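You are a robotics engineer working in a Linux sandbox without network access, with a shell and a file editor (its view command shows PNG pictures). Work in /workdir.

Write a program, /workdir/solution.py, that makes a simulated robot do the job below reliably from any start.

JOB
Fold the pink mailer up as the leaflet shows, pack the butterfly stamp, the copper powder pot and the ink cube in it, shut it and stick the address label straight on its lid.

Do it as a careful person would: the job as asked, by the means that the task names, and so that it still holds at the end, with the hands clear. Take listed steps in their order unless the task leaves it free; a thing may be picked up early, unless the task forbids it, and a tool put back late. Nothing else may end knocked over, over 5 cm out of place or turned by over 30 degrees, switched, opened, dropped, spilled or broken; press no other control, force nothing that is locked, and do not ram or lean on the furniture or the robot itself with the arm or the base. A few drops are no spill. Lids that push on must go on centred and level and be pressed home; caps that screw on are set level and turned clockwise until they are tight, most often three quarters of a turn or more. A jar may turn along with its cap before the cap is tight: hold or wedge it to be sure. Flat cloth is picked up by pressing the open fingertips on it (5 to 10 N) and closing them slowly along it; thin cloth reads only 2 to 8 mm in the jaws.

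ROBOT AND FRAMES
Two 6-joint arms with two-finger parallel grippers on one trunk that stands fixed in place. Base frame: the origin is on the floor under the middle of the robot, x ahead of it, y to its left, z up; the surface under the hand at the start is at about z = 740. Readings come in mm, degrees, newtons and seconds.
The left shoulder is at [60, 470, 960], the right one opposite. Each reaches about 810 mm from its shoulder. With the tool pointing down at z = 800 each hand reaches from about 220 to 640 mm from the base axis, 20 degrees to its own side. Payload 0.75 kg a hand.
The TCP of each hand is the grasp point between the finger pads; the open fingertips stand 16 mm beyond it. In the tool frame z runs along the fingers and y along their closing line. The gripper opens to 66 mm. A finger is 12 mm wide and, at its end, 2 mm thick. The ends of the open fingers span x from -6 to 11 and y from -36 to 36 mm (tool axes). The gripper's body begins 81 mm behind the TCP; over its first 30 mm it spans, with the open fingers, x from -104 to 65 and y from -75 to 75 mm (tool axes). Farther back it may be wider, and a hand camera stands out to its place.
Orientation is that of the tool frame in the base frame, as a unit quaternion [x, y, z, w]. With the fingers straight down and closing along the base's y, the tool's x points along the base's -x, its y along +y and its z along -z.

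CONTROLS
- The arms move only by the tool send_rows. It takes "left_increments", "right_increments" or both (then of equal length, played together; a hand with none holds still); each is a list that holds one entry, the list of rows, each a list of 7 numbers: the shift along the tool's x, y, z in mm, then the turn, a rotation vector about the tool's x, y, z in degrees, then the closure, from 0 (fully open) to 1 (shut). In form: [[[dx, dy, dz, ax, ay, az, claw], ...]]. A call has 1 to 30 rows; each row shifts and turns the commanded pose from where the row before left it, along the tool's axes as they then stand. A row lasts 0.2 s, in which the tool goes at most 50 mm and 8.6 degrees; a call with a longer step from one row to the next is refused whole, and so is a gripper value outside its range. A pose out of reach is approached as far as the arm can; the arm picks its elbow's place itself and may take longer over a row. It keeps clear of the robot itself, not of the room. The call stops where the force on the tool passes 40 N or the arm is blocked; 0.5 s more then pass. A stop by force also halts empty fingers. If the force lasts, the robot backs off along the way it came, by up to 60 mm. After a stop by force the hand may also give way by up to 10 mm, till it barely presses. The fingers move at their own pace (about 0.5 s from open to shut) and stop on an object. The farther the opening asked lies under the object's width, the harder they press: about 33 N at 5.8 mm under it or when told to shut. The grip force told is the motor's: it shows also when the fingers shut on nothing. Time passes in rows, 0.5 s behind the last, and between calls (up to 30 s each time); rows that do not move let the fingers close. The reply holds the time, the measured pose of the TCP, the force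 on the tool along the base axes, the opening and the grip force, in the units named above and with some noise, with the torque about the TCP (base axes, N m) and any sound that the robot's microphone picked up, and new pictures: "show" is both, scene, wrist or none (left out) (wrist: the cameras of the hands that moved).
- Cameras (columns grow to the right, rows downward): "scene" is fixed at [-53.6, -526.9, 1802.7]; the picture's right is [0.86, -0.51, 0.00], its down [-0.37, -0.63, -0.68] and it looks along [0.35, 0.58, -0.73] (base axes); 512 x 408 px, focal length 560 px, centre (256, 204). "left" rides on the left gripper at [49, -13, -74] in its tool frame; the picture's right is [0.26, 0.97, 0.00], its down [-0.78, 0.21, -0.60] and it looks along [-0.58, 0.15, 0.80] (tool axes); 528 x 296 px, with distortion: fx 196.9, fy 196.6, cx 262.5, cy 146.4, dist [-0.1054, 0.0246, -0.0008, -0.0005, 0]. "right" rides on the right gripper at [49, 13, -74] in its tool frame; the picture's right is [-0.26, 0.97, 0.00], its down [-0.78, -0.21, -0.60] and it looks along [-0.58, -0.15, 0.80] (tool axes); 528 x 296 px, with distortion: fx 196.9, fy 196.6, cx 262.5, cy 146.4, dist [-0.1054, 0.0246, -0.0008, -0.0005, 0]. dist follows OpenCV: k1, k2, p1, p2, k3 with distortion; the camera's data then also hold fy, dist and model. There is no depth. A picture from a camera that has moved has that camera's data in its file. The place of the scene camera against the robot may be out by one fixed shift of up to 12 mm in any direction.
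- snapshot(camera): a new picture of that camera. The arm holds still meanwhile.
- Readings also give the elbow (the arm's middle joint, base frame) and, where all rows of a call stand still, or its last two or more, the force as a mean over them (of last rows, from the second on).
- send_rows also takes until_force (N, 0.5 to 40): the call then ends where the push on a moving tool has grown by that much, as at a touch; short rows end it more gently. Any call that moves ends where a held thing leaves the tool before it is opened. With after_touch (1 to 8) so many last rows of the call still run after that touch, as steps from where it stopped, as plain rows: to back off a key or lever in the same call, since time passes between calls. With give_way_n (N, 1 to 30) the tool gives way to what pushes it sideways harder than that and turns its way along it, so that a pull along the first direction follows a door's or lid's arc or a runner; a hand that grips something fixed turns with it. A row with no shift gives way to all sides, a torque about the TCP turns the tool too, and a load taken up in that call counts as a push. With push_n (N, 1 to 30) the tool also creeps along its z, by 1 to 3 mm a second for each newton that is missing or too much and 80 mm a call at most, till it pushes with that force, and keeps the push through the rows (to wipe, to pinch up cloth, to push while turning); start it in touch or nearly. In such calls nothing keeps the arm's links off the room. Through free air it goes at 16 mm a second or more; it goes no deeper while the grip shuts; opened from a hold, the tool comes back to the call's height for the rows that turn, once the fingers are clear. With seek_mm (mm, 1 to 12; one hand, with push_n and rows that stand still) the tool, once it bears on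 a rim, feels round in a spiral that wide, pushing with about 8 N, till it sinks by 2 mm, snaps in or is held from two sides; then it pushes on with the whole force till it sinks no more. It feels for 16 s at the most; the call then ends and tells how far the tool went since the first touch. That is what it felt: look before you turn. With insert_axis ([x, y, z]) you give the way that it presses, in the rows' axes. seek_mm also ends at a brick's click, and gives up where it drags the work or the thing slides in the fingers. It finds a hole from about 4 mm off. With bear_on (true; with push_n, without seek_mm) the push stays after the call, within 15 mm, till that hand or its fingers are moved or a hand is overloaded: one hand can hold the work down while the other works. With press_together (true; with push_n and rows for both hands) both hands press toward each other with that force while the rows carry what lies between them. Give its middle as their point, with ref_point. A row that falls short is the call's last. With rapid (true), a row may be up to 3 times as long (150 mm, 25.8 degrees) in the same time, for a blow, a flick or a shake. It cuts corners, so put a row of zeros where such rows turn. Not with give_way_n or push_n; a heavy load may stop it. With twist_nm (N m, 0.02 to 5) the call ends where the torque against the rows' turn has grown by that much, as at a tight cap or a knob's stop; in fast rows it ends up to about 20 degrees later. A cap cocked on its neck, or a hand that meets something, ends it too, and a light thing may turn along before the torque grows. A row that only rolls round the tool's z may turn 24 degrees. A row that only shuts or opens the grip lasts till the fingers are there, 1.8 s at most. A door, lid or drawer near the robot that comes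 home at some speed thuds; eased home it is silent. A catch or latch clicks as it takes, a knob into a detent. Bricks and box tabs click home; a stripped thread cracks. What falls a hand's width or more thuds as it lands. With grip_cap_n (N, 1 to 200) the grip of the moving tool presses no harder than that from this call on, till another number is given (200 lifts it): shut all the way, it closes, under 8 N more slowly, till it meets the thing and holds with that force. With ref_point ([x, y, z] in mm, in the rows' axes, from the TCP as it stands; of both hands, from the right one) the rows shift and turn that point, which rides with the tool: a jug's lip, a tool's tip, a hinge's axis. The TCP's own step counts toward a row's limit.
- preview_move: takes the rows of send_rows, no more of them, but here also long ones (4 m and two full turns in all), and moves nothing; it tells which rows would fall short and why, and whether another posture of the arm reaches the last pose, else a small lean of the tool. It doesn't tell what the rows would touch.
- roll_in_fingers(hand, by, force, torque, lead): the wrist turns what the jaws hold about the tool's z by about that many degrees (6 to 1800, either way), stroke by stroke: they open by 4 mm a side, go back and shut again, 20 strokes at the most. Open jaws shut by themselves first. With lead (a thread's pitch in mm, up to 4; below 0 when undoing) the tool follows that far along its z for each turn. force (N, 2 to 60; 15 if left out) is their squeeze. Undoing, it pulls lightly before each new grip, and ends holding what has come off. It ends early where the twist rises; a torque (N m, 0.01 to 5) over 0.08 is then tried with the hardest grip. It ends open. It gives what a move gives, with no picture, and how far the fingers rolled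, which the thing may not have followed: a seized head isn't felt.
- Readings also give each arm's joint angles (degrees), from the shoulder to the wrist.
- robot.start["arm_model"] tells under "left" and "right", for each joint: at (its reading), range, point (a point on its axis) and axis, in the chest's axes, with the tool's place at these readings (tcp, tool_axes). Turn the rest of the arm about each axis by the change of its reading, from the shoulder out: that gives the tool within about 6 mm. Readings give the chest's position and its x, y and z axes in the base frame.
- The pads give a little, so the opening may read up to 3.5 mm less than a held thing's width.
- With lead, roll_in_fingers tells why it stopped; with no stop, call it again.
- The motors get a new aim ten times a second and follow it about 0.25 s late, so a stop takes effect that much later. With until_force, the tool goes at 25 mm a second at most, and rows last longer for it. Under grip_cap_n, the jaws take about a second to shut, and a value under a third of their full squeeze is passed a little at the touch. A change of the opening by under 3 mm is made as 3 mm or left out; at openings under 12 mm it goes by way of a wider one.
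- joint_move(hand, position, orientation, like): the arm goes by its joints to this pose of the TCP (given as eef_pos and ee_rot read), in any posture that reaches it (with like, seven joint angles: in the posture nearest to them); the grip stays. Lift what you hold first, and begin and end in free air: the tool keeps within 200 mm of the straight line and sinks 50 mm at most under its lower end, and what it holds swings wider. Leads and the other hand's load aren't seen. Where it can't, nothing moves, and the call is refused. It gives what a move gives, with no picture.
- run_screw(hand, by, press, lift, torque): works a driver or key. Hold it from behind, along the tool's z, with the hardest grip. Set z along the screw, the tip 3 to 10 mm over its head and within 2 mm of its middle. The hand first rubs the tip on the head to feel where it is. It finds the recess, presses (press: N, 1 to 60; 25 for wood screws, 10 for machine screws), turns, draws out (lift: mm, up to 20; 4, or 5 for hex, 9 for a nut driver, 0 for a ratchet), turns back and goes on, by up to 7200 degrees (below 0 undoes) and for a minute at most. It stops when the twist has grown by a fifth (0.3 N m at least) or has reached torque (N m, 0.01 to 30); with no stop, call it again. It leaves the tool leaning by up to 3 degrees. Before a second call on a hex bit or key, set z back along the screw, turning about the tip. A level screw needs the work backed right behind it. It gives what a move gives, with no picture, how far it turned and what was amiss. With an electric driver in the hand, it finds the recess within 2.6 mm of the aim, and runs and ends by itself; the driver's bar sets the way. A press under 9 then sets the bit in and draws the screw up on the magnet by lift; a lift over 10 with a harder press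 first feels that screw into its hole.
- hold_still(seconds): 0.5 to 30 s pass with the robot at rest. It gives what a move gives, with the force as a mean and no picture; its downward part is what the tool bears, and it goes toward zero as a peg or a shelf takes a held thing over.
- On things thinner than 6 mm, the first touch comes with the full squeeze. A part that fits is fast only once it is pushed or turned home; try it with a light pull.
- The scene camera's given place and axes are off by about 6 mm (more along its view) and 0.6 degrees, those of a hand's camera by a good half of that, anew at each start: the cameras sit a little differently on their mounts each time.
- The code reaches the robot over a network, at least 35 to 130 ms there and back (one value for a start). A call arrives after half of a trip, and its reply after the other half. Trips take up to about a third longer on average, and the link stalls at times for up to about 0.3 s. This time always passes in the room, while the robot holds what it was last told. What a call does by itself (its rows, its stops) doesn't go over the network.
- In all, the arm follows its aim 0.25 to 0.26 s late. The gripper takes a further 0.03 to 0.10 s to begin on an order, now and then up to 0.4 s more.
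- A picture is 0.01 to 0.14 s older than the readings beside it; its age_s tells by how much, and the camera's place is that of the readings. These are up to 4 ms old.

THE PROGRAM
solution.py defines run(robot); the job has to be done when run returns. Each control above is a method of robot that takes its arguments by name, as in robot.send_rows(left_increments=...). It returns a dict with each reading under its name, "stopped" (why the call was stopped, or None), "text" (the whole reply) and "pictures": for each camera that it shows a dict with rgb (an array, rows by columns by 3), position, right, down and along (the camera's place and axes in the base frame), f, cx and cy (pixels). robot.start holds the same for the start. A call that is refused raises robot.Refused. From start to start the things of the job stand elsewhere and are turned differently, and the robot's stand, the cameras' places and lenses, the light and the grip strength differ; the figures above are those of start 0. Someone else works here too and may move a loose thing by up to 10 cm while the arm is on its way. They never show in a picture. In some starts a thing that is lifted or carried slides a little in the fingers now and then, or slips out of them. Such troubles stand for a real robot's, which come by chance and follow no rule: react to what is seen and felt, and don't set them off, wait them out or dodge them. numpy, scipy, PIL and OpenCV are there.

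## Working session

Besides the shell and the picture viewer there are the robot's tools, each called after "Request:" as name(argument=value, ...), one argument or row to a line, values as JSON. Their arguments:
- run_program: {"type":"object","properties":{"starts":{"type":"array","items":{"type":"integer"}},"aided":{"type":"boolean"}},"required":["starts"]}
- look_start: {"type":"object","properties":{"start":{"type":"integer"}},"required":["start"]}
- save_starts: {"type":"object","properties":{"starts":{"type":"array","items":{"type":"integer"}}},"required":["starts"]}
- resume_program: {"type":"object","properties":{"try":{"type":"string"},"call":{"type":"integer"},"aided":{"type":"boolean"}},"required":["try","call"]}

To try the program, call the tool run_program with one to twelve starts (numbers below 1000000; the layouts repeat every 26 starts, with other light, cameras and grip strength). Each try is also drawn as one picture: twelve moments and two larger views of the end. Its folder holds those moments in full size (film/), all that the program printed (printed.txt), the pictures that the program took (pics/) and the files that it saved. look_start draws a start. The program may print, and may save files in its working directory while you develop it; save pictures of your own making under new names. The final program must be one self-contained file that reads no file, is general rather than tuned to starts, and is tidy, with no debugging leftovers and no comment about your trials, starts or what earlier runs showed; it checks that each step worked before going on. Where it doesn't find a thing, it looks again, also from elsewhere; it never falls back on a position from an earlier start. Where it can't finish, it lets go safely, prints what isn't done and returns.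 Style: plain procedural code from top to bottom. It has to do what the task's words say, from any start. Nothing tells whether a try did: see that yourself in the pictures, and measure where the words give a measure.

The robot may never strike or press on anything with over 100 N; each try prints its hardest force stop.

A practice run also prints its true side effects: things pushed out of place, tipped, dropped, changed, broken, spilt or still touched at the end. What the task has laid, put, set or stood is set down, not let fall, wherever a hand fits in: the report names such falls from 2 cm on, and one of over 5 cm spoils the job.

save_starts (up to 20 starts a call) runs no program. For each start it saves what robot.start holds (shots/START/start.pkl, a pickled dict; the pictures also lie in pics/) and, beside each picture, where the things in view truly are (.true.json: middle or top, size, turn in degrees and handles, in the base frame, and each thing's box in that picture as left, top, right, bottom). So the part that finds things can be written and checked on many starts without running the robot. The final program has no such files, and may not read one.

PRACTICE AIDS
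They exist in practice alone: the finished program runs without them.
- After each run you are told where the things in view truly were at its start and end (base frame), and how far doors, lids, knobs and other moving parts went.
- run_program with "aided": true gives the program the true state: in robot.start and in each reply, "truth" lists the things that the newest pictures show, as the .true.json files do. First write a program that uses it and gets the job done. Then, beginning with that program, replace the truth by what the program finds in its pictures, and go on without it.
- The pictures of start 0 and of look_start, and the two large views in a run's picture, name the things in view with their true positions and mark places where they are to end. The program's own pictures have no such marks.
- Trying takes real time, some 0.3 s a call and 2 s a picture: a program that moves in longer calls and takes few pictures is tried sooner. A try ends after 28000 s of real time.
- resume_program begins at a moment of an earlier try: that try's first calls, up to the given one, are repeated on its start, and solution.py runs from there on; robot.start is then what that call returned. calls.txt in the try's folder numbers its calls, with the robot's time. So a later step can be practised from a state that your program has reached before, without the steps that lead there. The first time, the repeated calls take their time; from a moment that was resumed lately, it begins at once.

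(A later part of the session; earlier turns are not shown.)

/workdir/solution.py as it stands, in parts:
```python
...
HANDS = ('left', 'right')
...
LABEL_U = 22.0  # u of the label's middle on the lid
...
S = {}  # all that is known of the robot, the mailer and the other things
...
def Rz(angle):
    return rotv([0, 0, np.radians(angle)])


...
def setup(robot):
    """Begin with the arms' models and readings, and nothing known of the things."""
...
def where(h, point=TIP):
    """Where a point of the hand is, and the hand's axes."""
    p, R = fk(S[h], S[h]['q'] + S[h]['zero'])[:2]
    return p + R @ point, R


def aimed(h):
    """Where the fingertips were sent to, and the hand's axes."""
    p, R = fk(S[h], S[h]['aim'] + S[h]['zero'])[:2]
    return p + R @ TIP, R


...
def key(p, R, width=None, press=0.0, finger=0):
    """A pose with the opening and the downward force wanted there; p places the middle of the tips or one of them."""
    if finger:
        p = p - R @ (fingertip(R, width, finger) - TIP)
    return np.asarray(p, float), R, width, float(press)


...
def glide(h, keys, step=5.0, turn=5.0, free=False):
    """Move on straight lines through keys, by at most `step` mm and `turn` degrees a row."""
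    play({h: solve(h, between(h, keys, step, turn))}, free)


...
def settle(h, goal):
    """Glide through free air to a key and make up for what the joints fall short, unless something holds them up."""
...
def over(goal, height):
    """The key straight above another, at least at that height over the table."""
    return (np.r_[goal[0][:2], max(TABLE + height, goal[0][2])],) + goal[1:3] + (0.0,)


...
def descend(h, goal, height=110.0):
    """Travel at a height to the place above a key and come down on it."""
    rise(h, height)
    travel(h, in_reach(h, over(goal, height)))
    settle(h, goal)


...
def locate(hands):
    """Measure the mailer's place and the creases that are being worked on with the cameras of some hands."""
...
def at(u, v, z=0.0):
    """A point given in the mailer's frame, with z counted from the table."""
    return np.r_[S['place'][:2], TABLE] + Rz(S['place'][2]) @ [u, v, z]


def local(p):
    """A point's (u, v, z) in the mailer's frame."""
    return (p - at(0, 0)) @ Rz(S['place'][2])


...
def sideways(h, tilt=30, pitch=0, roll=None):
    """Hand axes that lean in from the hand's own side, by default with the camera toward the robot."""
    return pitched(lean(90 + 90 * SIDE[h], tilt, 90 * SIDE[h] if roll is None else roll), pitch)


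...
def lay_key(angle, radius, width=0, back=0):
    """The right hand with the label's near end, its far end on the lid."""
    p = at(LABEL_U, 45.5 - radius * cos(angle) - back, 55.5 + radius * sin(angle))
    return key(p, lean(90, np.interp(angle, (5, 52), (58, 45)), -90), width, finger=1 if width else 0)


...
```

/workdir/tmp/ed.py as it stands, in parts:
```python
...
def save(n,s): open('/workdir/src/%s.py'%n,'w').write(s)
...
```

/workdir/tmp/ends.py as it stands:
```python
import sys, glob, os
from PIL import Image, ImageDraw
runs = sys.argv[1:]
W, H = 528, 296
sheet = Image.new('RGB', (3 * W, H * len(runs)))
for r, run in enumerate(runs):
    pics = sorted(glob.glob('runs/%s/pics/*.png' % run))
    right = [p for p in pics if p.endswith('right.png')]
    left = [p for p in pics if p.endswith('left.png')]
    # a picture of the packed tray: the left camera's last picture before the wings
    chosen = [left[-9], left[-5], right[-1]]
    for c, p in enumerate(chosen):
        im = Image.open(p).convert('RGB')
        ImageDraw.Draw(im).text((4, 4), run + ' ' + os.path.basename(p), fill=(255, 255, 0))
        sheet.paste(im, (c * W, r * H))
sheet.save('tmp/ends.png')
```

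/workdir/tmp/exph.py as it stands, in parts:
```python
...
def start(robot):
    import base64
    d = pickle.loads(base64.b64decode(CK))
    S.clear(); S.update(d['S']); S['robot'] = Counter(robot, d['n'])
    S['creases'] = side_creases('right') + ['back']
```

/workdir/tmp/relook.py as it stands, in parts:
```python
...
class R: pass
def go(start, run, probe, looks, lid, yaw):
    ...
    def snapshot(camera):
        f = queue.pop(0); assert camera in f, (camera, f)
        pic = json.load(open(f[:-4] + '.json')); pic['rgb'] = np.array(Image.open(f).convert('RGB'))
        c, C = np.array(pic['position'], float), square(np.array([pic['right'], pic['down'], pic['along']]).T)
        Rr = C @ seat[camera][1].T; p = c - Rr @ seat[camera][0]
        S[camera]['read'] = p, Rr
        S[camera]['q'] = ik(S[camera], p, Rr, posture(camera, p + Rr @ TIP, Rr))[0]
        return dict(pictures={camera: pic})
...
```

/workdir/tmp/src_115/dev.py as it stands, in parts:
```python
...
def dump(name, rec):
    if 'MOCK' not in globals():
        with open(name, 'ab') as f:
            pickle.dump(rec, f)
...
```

Request:
run_program(
  starts=[1060,1061,1062,1063,1064,1065],
)

```text
start 1060: the program ran to its end; ended at 1394 s after 661 calls; force stops 1, the hardest at 40 N; side effects: none; picture: runs/116_start1060/film.png
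truly, at the start (base frame, mm): pink mailer middle [323.0, 0.0, 741.0], turned -108.0 degrees; butterfly stamp middle [508.0, 223.0, 752.0], turned 14.0 degrees; pink mailer inside top [327.0, -1.0, 743.0], turned -108.0 degrees; copper powder pot middle [315.0, 324.0, 758.0], turned -38.0 degrees; ink cube middle [510.0, 156.0, 750.0], turned -155.0 degrees; address label middle [414.0, -374.0, 815.0], turned -90.0 degrees; pink mailer left inner wall middle [377.0, 166.0, 741.0], turned to -0.0 degrees (shut 90.0, open 0.0); pink mailer left wall top middle [368.0, 138.0, 741.0], turned to -0.0 degrees (shut 90.0, open 0.0); pink mailer left outer wall middle [358.0, 110.0, 741.0], turned to -0.0 degrees (shut 90.0, open 0.0); pink mailer left front ear middle [283.0, 126.0, 741.0], turned to -0.0 degrees (shut 90.0, open 0.0); pink mailer right outer wall middle [288.0, -109.0, 741.0], turned to -0.0 degrees (shut 90.0, open 0.0); pink mailer left back ear middle [429.0, 79.0, 741.0], turned to 0.0 degrees (shut 90.0, open 0.0); pink mailer right front ear middle [217.0, -78.0, 741.0], turned to -0.0 degrees (shut 90.0, open 0.0); pink mailer right wall top middle [278.0, -137.0, 741.0], turned to -0.0 degrees (shut 90.0, open 0.0); pink mailer front wall middle [249.0, 24.0, 741.0], turned to 0.0 degrees (shut 90.0, open 0.0); pink mailer right inner wall middle [269.0, -165.0, 741.0], turned to -0.0 degrees (shut 90.0, open 0.0)
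truly, at the end (base frame, mm): address label middle [401.0, -21.0, 794.0], turned -93.0 degrees; label feeder middle [452.0, -374.0, 777.0], turned -90.0 degrees; pink mailer left wall top middle [405.0, 88.0, 794.0], turned to 94.1 degrees (shut 90.0, open 0.0); pink mailer right wall top middle [398.0, -83.0, 795.0], turned to 83.1 degrees (shut 90.0, open 0.0); pink mailer left outer wall middle [405.0, 91.0, 768.0], turned to 89.5 degrees (shut 90.0, open 0.0); pink mailer right outer wall middle [398.0, -86.0, 768.0], turned to 89.5 degrees (shut 90.0, open 0.0); pink mailer left inner wall middle [405.0, 84.0, 768.0], turned to 85.2 degrees (shut 90.0, open 0.0); pink mailer left lid wing middle [406.0, 78.0, 773.0], turned to 94.1 degrees (shut 90.0, open 0.0); pink mailer right inner wall middle [399.0, -79.0, 770.0], turned to 96.1 degrees (shut 90.0, open 0.0); pink mailer lid middle [402.0, 3.0, 792.0], turned to 91.5 degrees (shut 90.0, open 0.0); pink mailer front wall middle [350.0, 5.0, 768.0], turned to 89.3 degrees (shut 90.0, open 0.0)
truly, parts that move: pink mailer left inner wall turns from 90 (shut) to 0 (open) degrees: -0 at the start, -0.1 to 107.6 on the way, 85.2 at the end; pink mailer left wall top turns from 90 (shut) to 0 (open) degrees: -0 at the start, -0 to 99.2 on the way, 94.1 at the end; pink mailer left outer wall turns from 90 (shut) to 0 (open) degrees: -0 at the start, -0 to 90.5 on the way, 89.5 at the end; pink mailer left front ear turns from 90 (shut) to 0 (open) degrees: -0 at the start, -40.7 to 170.9 on the way, 89.4 at the end; pink mailer right outer wall turns from 90 (shut) to 0 (open) degrees: -0 at the start, -0 to 90.5 on the way, 89.5 at the end; pink mailer left back ear turns from 90 (shut) to 0 (open) degrees: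 0 at the start, 0 to 172 on the way, 89.4 at the end; pink mailer right front ear turns from 90 (shut) to 0 (open) degrees: -0 at the start, -40.7 to 171.3 on the way, 89.4 at the end; pink mailer right wall top turns from 90 (shut) to 0 (open) degrees: -0 at the start, -0 to 98.9 on the way, 83.1 at the end

start 1061: the program ran to its end; ended at 1387 s after 635 calls; force stops 0; side effects: none; picture: runs/116_start1061/film.png
truly, at the start (base frame, mm): pink mailer middle [343.0, 31.0, 741.0], turned -78.0 degrees; butterfly stamp middle [629.0, 341.0, 752.0], turned 94.0 degrees; pink mailer inside top [347.0, 32.0, 743.0], turned -78.0 degrees; copper powder pot middle [465.0, 287.0, 758.0], turned -36.0 degrees; ink cube middle [377.0, 375.0, 750.0], turned 95.0 degrees; address label middle [509.0, -224.0, 815.0], turned -108.0 degrees; pink mailer right outer wall middle [367.0, -81.0, 741.0], turned to -0.0 degrees (shut 90.0, open 0.0); pink mailer right wall top middle [373.0, -111.0, 741.0], turned to -0.0 degrees (shut 90.0, open 0.0); pink mailer right front ear middle [290.0, -90.0, 741.0], turned to -0.0 degrees (shut 90.0, open 0.0); pink mailer right back ear middle [440.0, -58.0, 741.0], turned to 0.0 degrees (shut 90.0, open 0.0); pink mailer front wall middle [267.0, 15.0, 741.0], turned to 0.0 degrees (shut 90.0, open 0.0); pink mailer right inner wall middle [379.0, -139.0, 741.0], turned to -0.0 degrees (shut 90.0, open 0.0); pink mailer back wall middle [419.0, 47.0, 741.0], turned to -0.0 degrees (shut 90.0, open 0.0); pink mailer right lid wing middle [515.0, -31.0, 741.0], turned to 0.0 degrees (shut 90.0, open 0.0); pink mailer lid middle [494.0, 63.0, 741.0], turned to -0.0 degrees (shut 90.0, open 0.0); pink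 mailer left outer wall middle [319.0, 144.0, 741.0], turned to -0.0 degrees (shut 90.0, open 0.0)
truly, at the end (base frame, mm): address label middle [406.0, -11.0, 794.0], turned -90.0 degrees; label feeder middle [546.0, -236.0, 777.0], turned -108.0 degrees; pink mailer left wall top middle [405.0, 97.0, 794.0], turned to 94.9 degrees (shut 90.0, open 0.0); pink mailer left outer wall middle [405.0, 100.0, 768.0], turned to 89.5 degrees (shut 90.0, open 0.0); pink mailer right wall top middle [405.0, -74.0, 795.0], turned to 82.6 degrees (shut 90.0, open 0.0); pink mailer left inner wall middle [405.0, 93.0, 768.0], turned to 84.3 degrees (shut 90.0, open 0.0); pink mailer left lid wing middle [405.0, 85.0, 773.0], turned to 101.2 degrees (shut 90.0, open 0.0); pink mailer right outer wall middle [405.0, -77.0, 768.0], turned to 89.5 degrees (shut 90.0, open 0.0); pink mailer right inner wall middle [405.0, -70.0, 770.0], turned to 96.6 degrees (shut 90.0, open 0.0); pink mailer lid middle [406.0, 11.0, 792.0], turned to 91.5 degrees (shut 90.0, open 0.0); pink mailer front wall middle [353.0, 11.0, 768.0], turned to 89.3 degrees (shut 90.0, open 0.0)
truly, parts that move: pink mailer right outer wall turns from 90 (shut) to 0 (open) degrees: -0 at the start, -0 to 90.5 on the way, 89.5 at the end; pink mailer right wall top turns from 90 (shut) to 0 (open) degrees: -0 at the start, -0 to 99.4 on the way, 82.6 at the end; pink mailer right front ear turns from 90 (shut) to 0 (open) degrees: -0 at the start, -67.2 to 171.5 on the way, 89.4 at the end; pink mailer right back ear turns from 90 (shut) to 0 (open) degrees: 0 at the start, 0 to 172 on the way, 90.1 at the end; pink mailer front wall turns from 90 (shut) to 0 (open) degrees: 0 at the start, 0 to 158.1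 on the way, 89.3 at the end; pink mailer right inner wall turns from 90 (shut) to 0 (open) degrees: -0 at the start, -0 to 107.3 on the way, 96.6 at the end; pink mailer back wall turns from 90 (shut) to 0 (open) degrees: -0 at the start, -0 to 91.2 on the way, 91.2 at the end; pink mailer right lid wing turns from 90 (shut) to 0 (open) degrees: 0 at the start, 0 to 172 on the way, 101.1 at the end

start 1062: the program ran to its end; ended at 1442 s after 681 calls; force stops 0; side effects: none; picture: runs/116_start1062/film.png
truly, at the start (base frame, mm): pink mailer middle [332.0, 89.0, 741.0], turned -122.0 degrees; butterfly stamp middle [531.0, 355.0, 752.0], turned 36.0 degrees; pink mailer inside top [336.0, 87.0, 743.0], turned -122.0 degrees; copper powder pot middle [339.0, 298.0, 758.0], turned -120.0 degrees; ink cube middle [413.0, 411.0, 750.0], turned 118.0 degrees; address label middle [361.0, -252.0, 815.0], turned -82.0 degrees; pink mailer right back ear middle [341.0, -43.0, 741.0], turned to 0.0 degrees (shut 90.0, open 0.0); pink mailer right lid wing middle [413.0, -75.0, 741.0], turned to 0.0 degrees (shut 90.0, open 0.0); pink mailer right outer wall middle [272.0, -9.0, 741.0], turned to -0.0 degrees (shut 90.0, open 0.0); pink mailer right wall top middle [256.0, -34.0, 741.0], turned to -0.0 degrees (shut 90.0, open 0.0); pink mailer back wall middle [399.0, 48.0, 741.0], turned to -0.0 degrees (shut 90.0, open 0.0); pink mailer right inner wall middle [241.0, -59.0, 741.0], turned to 0.0 degrees (shut 90.0, open 0.0); pink mailer lid middle [464.0, 7.0, 741.0], turned to -0.0 degrees (shut 90.0, open 0.0); label feeder middle [398.0, -247.0, 777.0], turned -82.0 degrees; pink mailer right front ear middle [211.0, 39.0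, 741.0], turned to -0.0 degrees (shut 90.0, open 0.0); pink mailer tuck flap middle [525.0, -31.0, 741.0], turned to -0.0 degrees (shut 90.0, open 0.0)
truly, at the end (base frame, mm): address label middle [397.0, -18.0, 794.0], turned -93.0 degrees; label feeder middle [399.0, -246.0, 777.0], turned -82.0 degrees; pink mailer right wall top middle [394.0, -81.0, 794.0], turned to 93.4 degrees (shut 90.0, open 0.0); pink mailer left wall top middle [400.0, 89.0, 794.0], turned to 94.7 degrees (shut 90.0, open 0.0); pink mailer right outer wall middle [393.0, -85.0, 768.0], turned to 89.5 degrees (shut 90.0, open 0.0); pink mailer left outer wall middle [400.0, 92.0, 768.0], turned to 89.5 degrees (shut 90.0, open 0.0); pink mailer right inner wall middle [394.0, -77.0, 768.0], turned to 85.8 degrees (shut 90.0, open 0.0); pink mailer left lid wing middle [401.0, 79.0, 773.0], turned to 94.7 degrees (shut 90.0, open 0.0); pink mailer front wall middle [345.0, 6.0, 768.0], turned to 89.3 degrees (shut 90.0, open 0.0); pink mailer lid middle [397.0, 4.0, 792.0], turned to 91.5 degrees (shut 90.0, open 0.0)
truly, parts that move: pink mailer right back ear turns from 90 (shut) to 0 (open) degrees: 0 at the start, 0 to 172 on the way, 89.4 at the end; pink mailer right lid wing turns from 90 (shut) to 0 (open) degrees: 0 at the start, 0 to 172 on the way, 92.2 at the end; pink mailer right outer wall turns from 90 (shut) to 0 (open) degrees: -0 at the start, -0 to 90.5 on the way, 89.5 at the end; pink mailer right wall top turns from 90 (shut) to 0 (open) degrees: -0 at the start, -0 to 98.5 on the way, 93.4 at the end; pink mailer back wall turns from 90 (shut) to 0 (open) degrees: -0 at the start, -0 to 91.3 on the way, 91.2 at the end; pink mailer right inner wall turns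 from 90 (shut) to 0 (open) degrees: 0 at the start, 0 to 105.1 on the way, 85.8 at the end; pink mailer lid turns from 90 (shut) to 0 (open) degrees: -0 at the start, -1.1 to 91.5 on the way, 91.5 at the end; pink mailer right front ear turns from 90 (shut) to 0 (open) degrees: -0 at the start, -73.7 to 172 on the way, 89.4 at the end

start 1063: the program ran to its end; ended at 1476 s after 702 calls; force stops 0; side effects: none; picture: runs/116_start1063/film.png
truly, at the start (base frame, mm): pink mailer middle [332.0, -34.0, 741.0], turned -119.0 degrees; butterfly stamp middle [455.0, 206.0, 752.0], turned 76.0 degrees; pink mailer inside top [335.0, -35.0, 743.0], turned -119.0 degrees; copper powder pot middle [381.0, 243.0, 758.0], turned -6.0 degrees; ink cube middle [293.0, 287.0, 750.0], turned -74.0 degrees; address label middle [508.0, -316.0, 815.0], turned -87.0 degrees; pink mailer back wall middle [401.0, -71.0, 741.0], turned to -0.0 degrees (shut 90.0, open 0.0); pink mailer right back ear middle [348.0, -164.0, 741.0], turned to 0.0 degrees (shut 90.0, open 0.0); pink mailer right outer wall middle [277.0, -135.0, 741.0], turned to -0.0 degrees (shut 90.0, open 0.0); pink mailer right wall top middle [263.0, -161.0, 741.0], turned to -0.0 degrees (shut 90.0, open 0.0); pink mailer front wall middle [264.0, 4.0, 741.0], turned to 0.0 degrees (shut 90.0, open 0.0); pink mailer right inner wall middle [249.0, -186.0, 741.0], turned to 0.0 degrees (shut 90.0, open 0.0); pink mailer right lid wing middle [422.0, -192.0, 741.0], turned to 0.0 degrees (shut 90.0, open 0.0); pink mailer lid middle [468.0, -107.0, 741.0], turned to -0.0 degrees (shut 90.0, open 0.0); pink mailer left back ear middle [450.0, 24.0, 741.0], turned to 0.0 degrees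 (shut 90.0, open 0.0); pink mailer left outer wall middle [387.0, 68.0, 741.0], turned to -0.0 degrees (shut 90.0, open 0.0)
truly, at the end (base frame, mm): address label middle [406.0, -33.0, 794.0], turned -93.0 degrees; label feeder middle [545.0, -314.0, 777.0], turned -87.0 degrees; pink mailer right wall top middle [406.0, -93.0, 795.0], turned to 89.7 degrees (shut 90.0, open 0.0); pink mailer right outer wall middle [405.0, -96.0, 768.0], turned to 89.5 degrees (shut 90.0, open 0.0); pink mailer left wall top middle [415.0, 78.0, 794.0], turned to 94.1 degrees (shut 90.0, open 0.0); pink mailer right inner wall middle [406.0, -89.0, 769.0], turned to 89.5 degrees (shut 90.0, open 0.0); pink mailer left outer wall middle [415.0, 81.0, 768.0], turned to 89.5 degrees (shut 90.0, open 0.0); pink mailer left inner wall middle [415.0, 74.0, 768.0], turned to 85.1 degrees (shut 90.0, open 0.0); pink mailer left lid wing middle [415.0, 68.0, 773.0], turned to 94.6 degrees (shut 90.0, open 0.0); pink mailer lid middle [411.0, -7.0, 792.0], turned to 91.5 degrees (shut 90.0, open 0.0); pink mailer front wall middle [359.0, -5.0, 768.0], turned to 89.3 degrees (shut 90.0, open 0.0)
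truly, parts that move: pink mailer back wall turns from 90 (shut) to 0 (open) degrees: -0 at the start, -0 to 91.3 on the way, 91.2 at the end; pink mailer right back ear turns from 90 (shut) to 0 (open) degrees: 0 at the start, 0 to 172 on the way, 89.4 at the end; pink mailer right outer wall turns from 90 (shut) to 0 (open) degrees: -0 at the start, -0 to 90.5 on the way, 89.5 at the end; pink mailer right wall top turns from 90 (shut) to 0 (open) degrees: -0 at the start, -0 to 99.1 on the way, 89.7 at the end; pink mailer front wall turns from 90 (shut) to 0 (open) degrees: 0 at the start, 0 to 153.9 on the way, 89.3 at the end; pink mailer right inner wall turns from 90 (shut) to 0 (open) degrees: 0 at the start, 0 to 105.4 on the way, 89.5 at the end; pink mailer right lid wing turns from 90 (shut) to 0 (open) degrees: 0 at the start, 0 to 172 on the way, 93.1 at the end; pink mailer lid turns from 90 (shut) to 0 (open) degrees: -0 at the start, -1.2 to 91.5 on the way, 91.5 at the end
Trouble while trying to pack the butterfly stamp: stopped in row 8 (left hand): the held thing left the tool; the commanded pose is now the measured one

start 1064: the program ran to its end; ended at 1389 s after 628 calls; force stops 0; side effects: none; picture: runs/116_start1064/film.png
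truly, at the start (base frame, mm): pink mailer middle [360.0, 85.0, 741.0], turned -100.0 degrees; butterfly stamp middle [550.0, 427.0, 752.0], turned 30.0 degrees; pink mailer inside top [364.0, 84.0, 743.0], turned -100.0 degrees; copper powder pot middle [325.0, 487.0, 758.0], turned 79.0 degrees; ink cube middle [522.0, 275.0, 750.0], turned -141.0 degrees; address label middle [497.0, -205.0, 815.0], turned -122.0 degrees; pink mailer right front ear middle [266.0, -7.0, 741.0], turned to -0.0 degrees (shut 90.0, open 0.0); pink mailer right outer wall middle [340.0, -28.0, 741.0], turned to -0.0 degrees (shut 90.0, open 0.0); pink mailer right wall top middle [335.0, -58.0, 741.0], turned to -0.0 degrees (shut 90.0, open 0.0); pink mailer right inner wall middle [330.0, -86.0, 741.0], turned to -0.0 degrees (shut 90.0, open 0.0); pink mailer front wall middle [284.0, 99.0, 741.0], turned to 0.0 degrees (shut 90.0, open 0.0); pink mailer right back ear middle [417.0, -34.0, 741.0], turned to 0.0 degrees (shut 90.0, open 0.0); pink mailer back wall middle [437.0, 71.0, 741.0], turned to -0.0 degrees (shut 90.0, open 0.0); pink mailer left inner wall middle [391.0, 256.0, 741.0], turned to -0.0 degrees (shut 90.0, open 0.0); pink mailer left wall top middle [386.0, 227.0, 741.0], turned to -0.0 degrees (shut 90.0, open 0.0); pink mailer right lid wing middle [496.0, -37.0, 741.0], turned to 0.0 degrees (shut 90.0, open 0.0)
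truly, at the end (base frame, mm): address label middle [404.0, -10.0, 794.0], turned -93.0 degrees; label feeder middle [529.0, -225.0, 777.0], turned -122.0 degrees; pink mailer left wall top middle [415.0, 96.0, 795.0], turned to 87.9 degrees (shut 90.0, open 0.0); pink mailer left outer wall middle [415.0, 99.0, 768.0], turned to 89.5 degrees (shut 90.0, open 0.0); pink mailer right wall top middle [407.0, -75.0, 795.0], turned to 86.0 degrees (shut 90.0, open 0.0); pink mailer left lid wing middle [416.0, 86.0, 773.0], turned to 93.9 degrees (shut 90.0, open 0.0); pink mailer right outer wall middle [407.0, -78.0, 768.0], turned to 89.5 degrees (shut 90.0, open 0.0); pink mailer right inner wall middle [407.0, -71.0, 769.0], turned to 93.2 degrees (shut 90.0, open 0.0); pink mailer front wall middle [359.0, 13.0, 768.0], turned to 89.3 degrees (shut 90.0, open 0.0); pink mailer lid middle [412.0, 11.0, 792.0], turned to 91.5 degrees (shut 90.0, open 0.0)
truly, parts that move: pink mailer right front ear turns from 90 (shut) to 0 (open) degrees: -0 at the start, -72.1 to 172 on the way, 89.4 at the end; pink mailer right outer wall turns from 90 (shut) to 0 (open) degrees: -0 at the start, -0 to 90.5 on the way, 89.5 at the end; pink mailer right wall top turns from 90 (shut) to 0 (open) degrees: -0 at the start, -0 to 99 on the way, 86 at the end; pink mailer right inner wall turns from 90 (shut) to 0 (open) degrees: -0 at the start, -0 to 106.6 on the way, 93.2 at the end; pink mailer front wall turns from 90 (shut) to 0 (open) degrees: 0 at the start, 0 to 159.4 on the way, 89.3 at the end; pink mailer right back ear turns from 90 (shut) to 0 (open) degrees: 0 at the start, 0 to 172 on the way, 89.4 at the end; pink mailer back wall turns from 90 (shut) to 0 (open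) degrees: -0 at the start, -0 to 91.5 on the way, 91.1 at the end; pink mailer left inner wall turns from 90 (shut) to 0 (open) degrees: -0 at the start, -0 to 106 on the way, 91.3 at the end

start 1065: the program ran to its end; ended at 1389 s after 651 calls; force stops 0; side effects: none; picture: runs/116_start1065/film.png
truly, at the start (base frame, mm): pink mailer middle [395.0, 111.0, 741.0], turned -91.0 degrees; butterfly stamp middle [513.0, 367.0, 752.0], turned 3.0 degrees; pink mailer inside top [399.0, 111.0, 743.0], turned -91.0 degrees; copper powder pot middle [324.0, 430.0, 758.0], turned -89.0 degrees; ink cube middle [441.0, 400.0, 750.0], turned 68.0 degrees; address label middle [551.0, -149.0, 815.0], turned -95.0 degrees; pink mailer right front ear middle [317.0, 4.0, 741.0], turned to -0.0 degrees (shut 90.0, open 0.0); pink mailer left inner wall middle [397.0, 285.0, 741.0], turned to -0.0 degrees (shut 90.0, open 0.0); pink mailer left wall top middle [397.0, 256.0, 741.0], turned to -0.0 degrees (shut 90.0, open 0.0); pink mailer right outer wall middle [394.0, -4.0, 741.0], turned to -0.0 degrees (shut 90.0, open 0.0); pink mailer right wall top middle [393.0, -34.0, 741.0], turned to -0.0 degrees (shut 90.0, open 0.0); pink mailer left front ear middle [319.0, 219.0, 741.0], turned to -0.0 degrees (shut 90.0, open 0.0); pink mailer right inner wall middle [393.0, -63.0, 741.0], turned to -0.0 degrees (shut 90.0, open 0.0); pink mailer left outer wall middle [396.0, 226.0, 741.0], turned to -0.0 degrees (shut 90.0, open 0.0); pink mailer front wall middle [317.0, 112.0, 741.0], turned to 0.0 degrees (shut 90.0, open 0.0); pink mailer left back ear middle [473.0, 217.0, 741.0], turned to 0.0 degrees (shut 90.0, open 0.0)
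truly, at the end (base frame, mm): address label middle [397.0, -24.0, 794.0], turned -92.0 degrees; pink mailer left wall top middle [404.0, 83.0, 794.0], turned to 94.9 degrees (shut 90.0, open 0.0); pink mailer right wall top middle [401.0, -87.0, 794.0], turned to 93.3 degrees (shut 90.0, open 0.0); pink mailer left outer wall middle [404.0, 87.0, 768.0], turned to 89.5 degrees (shut 90.0, open 0.0); pink mailer right outer wall middle [401.0, -91.0, 768.0], turned to 89.5 degrees (shut 90.0, open 0.0); pink mailer left lid wing middle [405.0, 74.0, 773.0], turned to 93.8 degrees (shut 90.0, open 0.0); pink mailer right inner wall middle [401.0, -83.0, 768.0], turned to 85.9 degrees (shut 90.0, open 0.0); label feeder middle [589.0, -152.0, 777.0], turned -96.0 degrees; pink mailer lid middle [403.0, -2.0, 792.0], turned to 91.5 degrees (shut 90.0, open 0.0); pink mailer front wall middle [351.0, -1.0, 768.0], turned to 89.3 degrees (shut 90.0, open 0.0)
truly, parts that move: pink mailer right front ear turns from 90 (shut) to 0 (open) degrees: -0 at the start, -74.6 to 172 on the way, 89.4 at the end; pink mailer left inner wall turns from 90 (shut) to 0 (open) degrees: -0 at the start, -0.1 to 106.5 on the way, 84.3 at the end; pink mailer left wall top turns from 90 (shut) to 0 (open) degrees: -0 at the start, -0 to 99 on the way, 94.9 at the end; pink mailer right outer wall turns from 90 (shut) to 0 (open) degrees: -0 at the start, -0 to 90.5 on the way, 89.5 at the end; pink mailer right wall top turns from 90 (shut) to 0 (open) degrees: -0 at the start, -0 to 98.9 on the way, 93.3 at the end; pink mailer left front ear turns from 90 (shut) to 0 (open) degrees: -0 at the start, -74.6 to 163.9 on the way, 89.4 at the end; pink mailer right inner wall turns from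 90 (shut) to 0 (open) degrees: -0 at the start, -0 to 106.9 on the way, 85.9 at the end; pink mailer left outer wall turns from 90 (shut) to 0 (open) degrees: -0 at the start, -0 to 90.5 on the way, 89.5 at the end
```

```bash
cd /workdir && python3 - <<'E'
import glob,os
from PIL import Image, ImageDraw
runs=[('1060',0),('1061',0),('1062',0.8),('1063',-3.6),('1065',-5.6),('1064',-7)]
W=330
sheet=Image.new('RGB',(6*W,3*330))
for i,(r,off) in enumerate(runs):
    R=sorted(glob.glob(f'runs/116_start{r}/pics/*right.png')); L=sorted(glob.glob(f'runs/116_start{r}/pics/*left.png'))
    a=Image.open(R[-2]).convert('RGB').crop((205,0,335,130)).resize((W,330),Image.LANCZOS)
    b=Image.open(L[-1]).convert('RGB').crop((170,40,320,190)).resize((W,330),Image.LANCZOS)
    c=Image.open(R[-1]).convert('RGB').crop((180,0,325,145)).resize((W,330),Image.LANCZOS)
    ImageDraw.Draw(a).text((4,4),f'{r} {off}',fill=(0,0,255))
    for k,im in enumerate((a,b,c)): sheet.paste(im,(i*W,k*330))
sheet.save('tmp/hover.png')
E
python3 tmp/ends.py 116_start1060 116_start1061 116_start1062 116_start1063 116_start1064 116_start1065
```

```text
(no output)
```

View /workdir/tmp/hover.png

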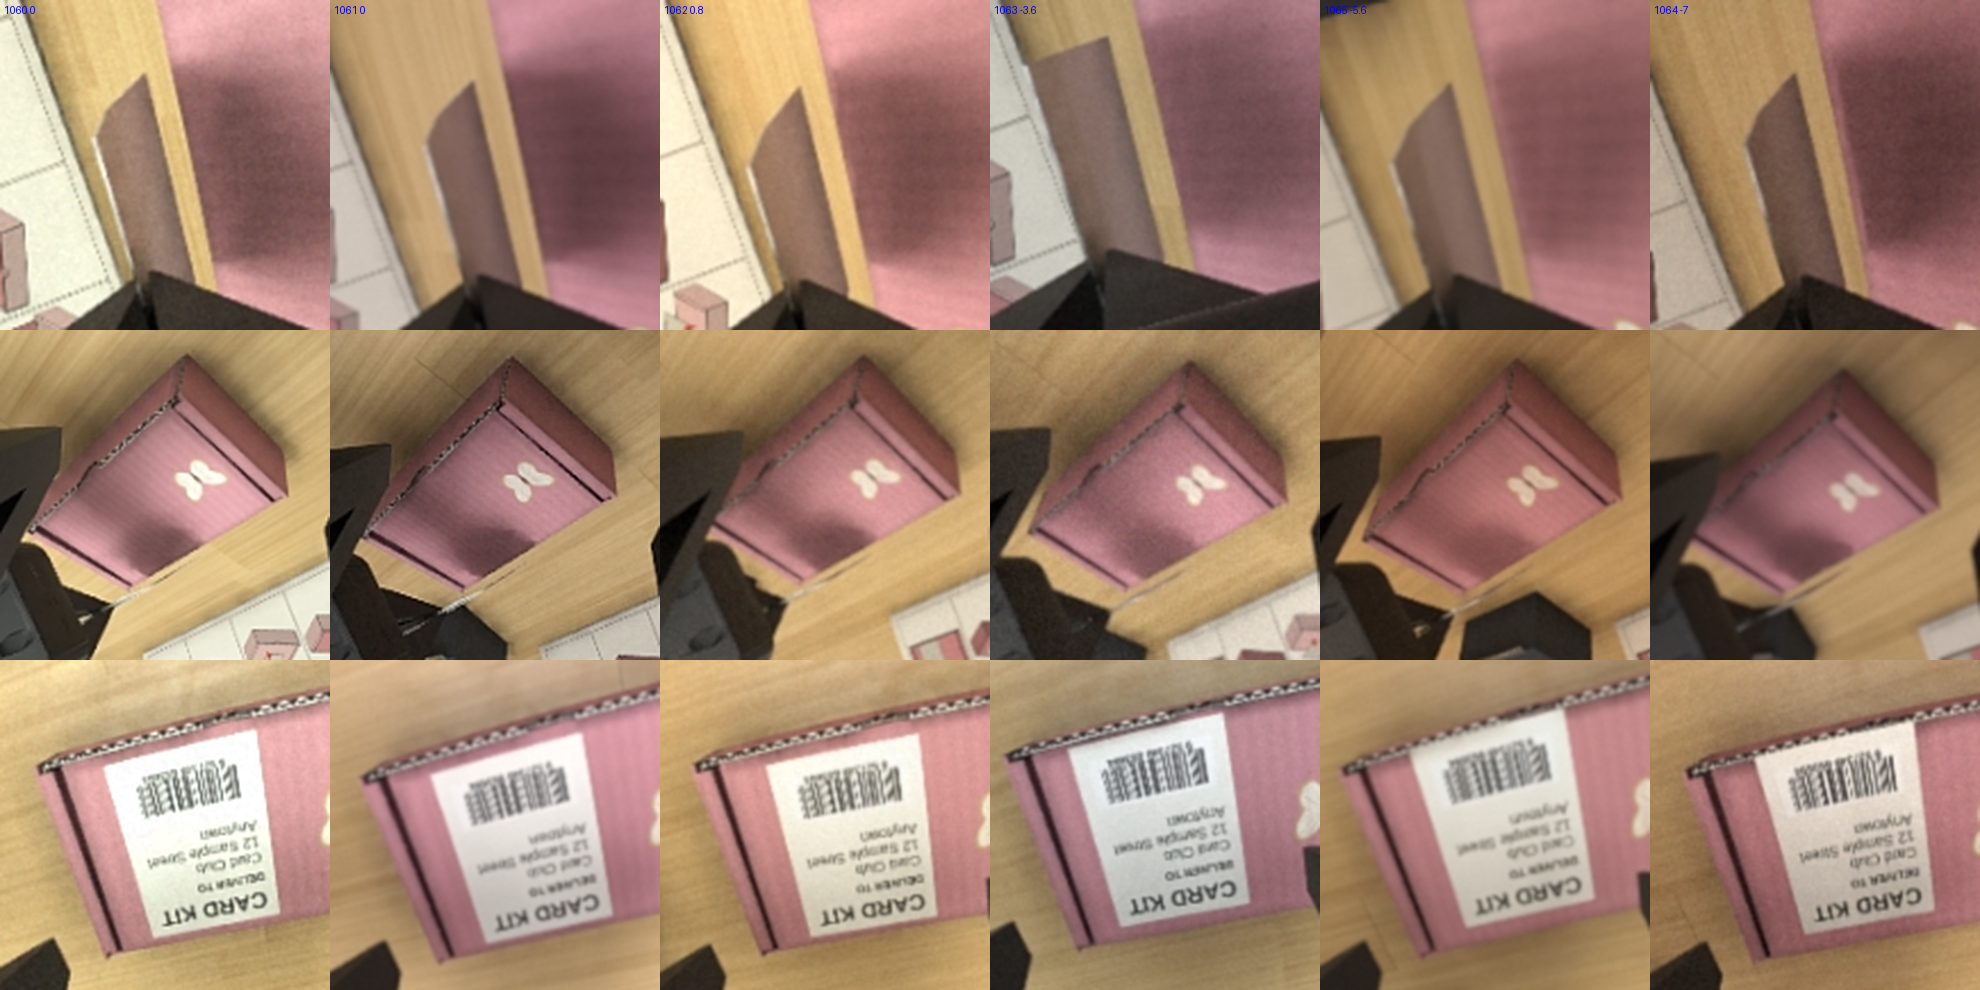

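```bash
cd /workdir && cat > tmp/mklay.py <<'E'
import sys, pickle, base64, io, contextlib
sys.path.insert(0, '/workdir/tmp')
import relook
from relook import S, HANDS
cases = {'1054': (1054, '112_start1054', '113_start1054', ('639_left', '640_right'), (403, -4), -90),
         '1046': (1046, '105_start1046', '114_start1046', ('684_left', '685_right'), (408, 5), -89)}
cks = {}
for k, c in cases.items():
    with contextlib.redirect_stdout(io.StringIO()):
        relook.go(*c)
    cks[k] = dict(arms={h: {n: S[h][n] for n in ('zero', 'mount', 'gain', 'pink')} for h in HANDS}, model=S['robot'].start['arm_model'],
                  rest={n: S[n] for n in ('place', 'fold', 'latched')})
pickle.dump(cks, open('tmp/laycks.pkl', 'wb'))
E
python3 tmp/mklay.py
cat > tmp/lay_tail.py <<'E'

import pickle, base64
np.set_printoptions(precision=1, suppress=True)
def tell(tag):
    T = {t['name']: t for c in ('left',) for t in S['robot'].snapshot(camera=c)['truth']}
    l, lid = T.get('address label'), T['pink mailer lid']
    if l:
        d = (np.array(l['centre']) - lid['centre']) @ Rz(S['place'][2])
        print(tag, 'label', d, 'tilt', l['tilt'], l['foot_top_z'], 'lid', lid['centre'][:2], 'tip', local(where('right')[0]), 'aim', local(aimed('right')[0]))
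def run(robot):
    ck = pickle.loads(base64.b64decode(CK))['1054' if robot.start['t'] < 1300 else '1046']
    robot.start['arm_model'] = ck['model']
    setup(robot)
    S.update(ck['rest'])
    for h in HANDS:
        S[h].update(ck['arms'][h])
    S['right']['opening'] = 0
    h, o = 'right', 'left'
    tell('start')
    descend(h, over(lay_key(52, 74), 130), 150)
    locate(HANDS)
    settle(h, over(lay_key(52, 74), 122))
    tell('hover')
    for a, r in ((52, 74), (48, 73.8), (40, 73.5), (30, 73), (20, 72.5), (12, 72), (6, 72)):
        glide(h, [lay_key(a, r)], 3)
        tell(a)
    R = sideways(o, 30)
    descend(o, key(at(LABEL_U, 35, 70), R, 0))
    glide(o, [key(at(LABEL_U, 35, 56), R), key(at(LABEL_U, 35, 56), R, 0, 4)], 3)
    tell('press')
    glide(h, [lay_key(6, 72, 16), lay_key(4, 72, 16, 12), lay_key(6, 72, 16, 24)], 2)
    tell('out')
E
(cat tmp/solution_115.py tmp/lay_tail.py; echo "CK = '$(base64 -w0 tmp/laycks.pkl)'") > solution.py; python3 -m py_compile solution.py
```

```text
(no output)
```

Request:
resume_program(
  try="112_start1054",
  call=601,
  aided=true,
)

```text
start 1054: the program ran to its end; ended at 1305 s after 28 calls; force stops 0; side effects: kit label is still touched; picture: runs/117_start1054/film.png
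truly, at the start (base frame, mm): pink mailer middle [333.0, -14.0, 741.0], turned -76.0 degrees; butterfly stamp middle [352.0, 253.0, 752.0], turned 50.0 degrees; pink mailer inside top [337.0, -13.0, 743.0], turned -76.0 degrees; copper powder pot middle [431.0, 247.0, 758.0], turned -67.0 degrees; ink cube middle [522.0, 238.0, 750.0], turned -45.0 degrees; address label middle [514.0, -321.0, 815.0], turned -128.0 degrees; pink mailer left inner wall middle [293.0, 155.0, 741.0], turned to -0.0 degrees (shut 90.0, open 0.0); pink mailer left back ear middle [383.0, 108.0, 741.0], turned to 0.0 degrees (shut 90.0, open 0.0); pink mailer left wall top middle [299.0, 127.0, 741.0], turned to -0.0 degrees (shut 90.0, open 0.0); pink mailer left lid wing middle [462.0, 116.0, 741.0], turned to 0.0 degrees (shut 90.0, open 0.0); pink mailer left outer wall middle [306.0, 98.0, 741.0], turned to -0.0 degrees (shut 90.0, open 0.0); pink mailer front wall middle [258.0, -32.0, 741.0], turned to 0.0 degrees (shut 90.0, open 0.0); pink mailer right front ear middle [284.0, -136.0, 741.0], turned to -0.0 degrees (shut 90.0, open 0.0); pink mailer right outer wall middle [360.0, -126.0, 741.0], turned to -0.0 degrees (shut 90.0, open 0.0); pink mailer right wall top middle [367.0, -155.0, 741.0], turned to -0.0 degrees (shut 90.0, open 0.0); pink mailer left front ear middle [234.0, 72.0, 741.0], turned to -0.0 degrees (shut 90.0, open 0.0)
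truly, at the end (base frame, mm): pink mailer inside top [405.0, -6.0, 743.0], turned -90.0 degrees; address label middle [398.0, -27.0, 795.0], turned -88.0 degrees; pink mailer back wall middle [452.0, -6.0, 768.0], turned to 91.2 degrees (shut 90.0, open 0.0); pink mailer front wall middle [349.0, -6.0, 768.0], turned to 89.3 degrees (shut 90.0, open 0.0); pink mailer lid middle [401.0, -6.0, 792.0], turned to 91.5 degrees (shut 90.0, open 0.0); pink mailer right lid wing middle [402.0, -82.0, 773.0], turned to 93.2 degrees (shut 90.0, open 0.0); pink mailer right wall top middle [401.0, -91.0, 794.0], turned to 93.3 degrees (shut 90.0, open 0.0); pink mailer right inner wall middle [401.0, -87.0, 768.0], turned to 85.9 degrees (shut 90.0, open 0.0); pink mailer right outer wall middle [401.0, -94.0, 768.0], turned to 89.5 degrees (shut 90.0, open 0.0); pink mailer left lid wing middle [402.0, 70.0, 773.0], turned to 93.7 degrees (shut 90.0, open 0.0); pink mailer left wall top middle [401.0, 80.0, 794.0], turned to 94.8 degrees (shut 90.0, open 0.0); pink mailer left inner wall middle [401.0, 76.0, 768.0], turned to 84.4 degrees (shut 90.0, open 0.0); pink mailer left outer wall middle [401.0, 83.0, 768.0], turned to 89.5 degrees (shut 90.0, open 0.0); mailer leaflet middle [700.0, -5.0, 873.0], turned -90.0 degrees; label feeder middle [544.0, -345.0, 777.0], turned -128.0 degrees
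truly, parts that move: pink mailer left inner wall turns from 90 (shut) to 0 (open) degrees: -0 at the start, -0 to 84.4 on the way, 84.4 at the end; pink mailer left back ear turns from 90 (shut) to 0 (open) degrees: 0 at the start, 0 to 0 on the way, 0 at the end; pink mailer left wall top turns from 90 (shut) to 0 (open) degrees: -0 at the start, -0 to 95 on the way, 94.8 at the end; pink mailer left lid wing turns from 90 (shut) to 0 (open) degrees: 0 at the start, 0 to 93.7 on the way, 93.7 at the end; pink mailer left outer wall turns from 90 (shut) to 0 (open) degrees: -0 at the start, -0 to 89.5 on the way, 89.5 at the end; pink mailer front wall turns from 90 (shut) to 0 (open) degrees: 0 at the start, 0 to 89.3 on the way, 89.3 at the end; pink mailer right front ear turns from 90 (shut) to 0 (open) degrees: -0 at the start, -0 to -0 on the way, -0 at the end; pink mailer right outer wall turns from 90 (shut) to 0 (open) degrees: -0 at the start, -0 to 89.5 on the way, 89.5 at the end
start label [21.9 10.1 48. ] tilt 51 [806.0, 874.0] lid [403.0, -4.0] tip [ 23.7   1.1 122.1] aim [ 23.7   1.1 122.1]
hover label [22.1 13.9 47. ] tilt 51 [805.0, 874.0] lid [403.0, -4.0] tip [ 22.8   0.  121.7] aim [ 22.7   0.  121.7]
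52 label [20.1 13.9 40. ] tilt 51 [797.0, 866.0] lid [403.0, -4.0] tip [ 21.2   0.5 113.8] aim [ 22.   -0.1 113.8]
48 label [19.1  9.9 37. ] tilt 49 [796.0, 863.0] lid [403.0, -4.0] tip [ 20.6  -4.2 110.7] aim [ 22.   -3.9 110.3]
40 label [20.   5.9 33. ] tilt 41 [796.0, 855.0] lid [403.0, -4.0] tip [ 20.6 -11.6 103.5] aim [ 22.  -10.8 102.7]
30 label [20.   2.9 27. ] tilt 31 [796.0, 843.0] lid [403.0, -4.0] tip [ 20.5 -17.8  93.1] aim [ 22.  -17.7  92. ]
20 label [20.   0.9 22. ] tilt 22 [796.0, 831.0] lid [403.0, -4.0] tip [ 20.9 -21.6  82.3] aim [ 22.  -22.6  80.3]
12 label [22.  -1.1 16. ] tilt 14 [796.0, 821.0] lid [403.0, -4.0] tip [ 21.7 -24.5  72.6] aim [ 22.  -24.9  70.5]
6 label [21.  -2.1 11. ] tilt 2 [795.0, 812.0] lid [403.0, -5.0] tip [ 22.  -25.4  64.3] aim [ 22.  -26.1  63. ]
press label [22.  -1.1  9. ] tilt 2 [794.0, 810.0] lid [402.0, -5.0] tip [ 22.7 -25.9  62.7] aim [ 22.  -26.1  63. ]
out label [21.  -3.1  3. ] tilt 3 [793.0, 797.0] lid [401.0, -6.0] tip [ 22.9 -43.9  66.4] aim [ 22.  -45.8  69.8]
```

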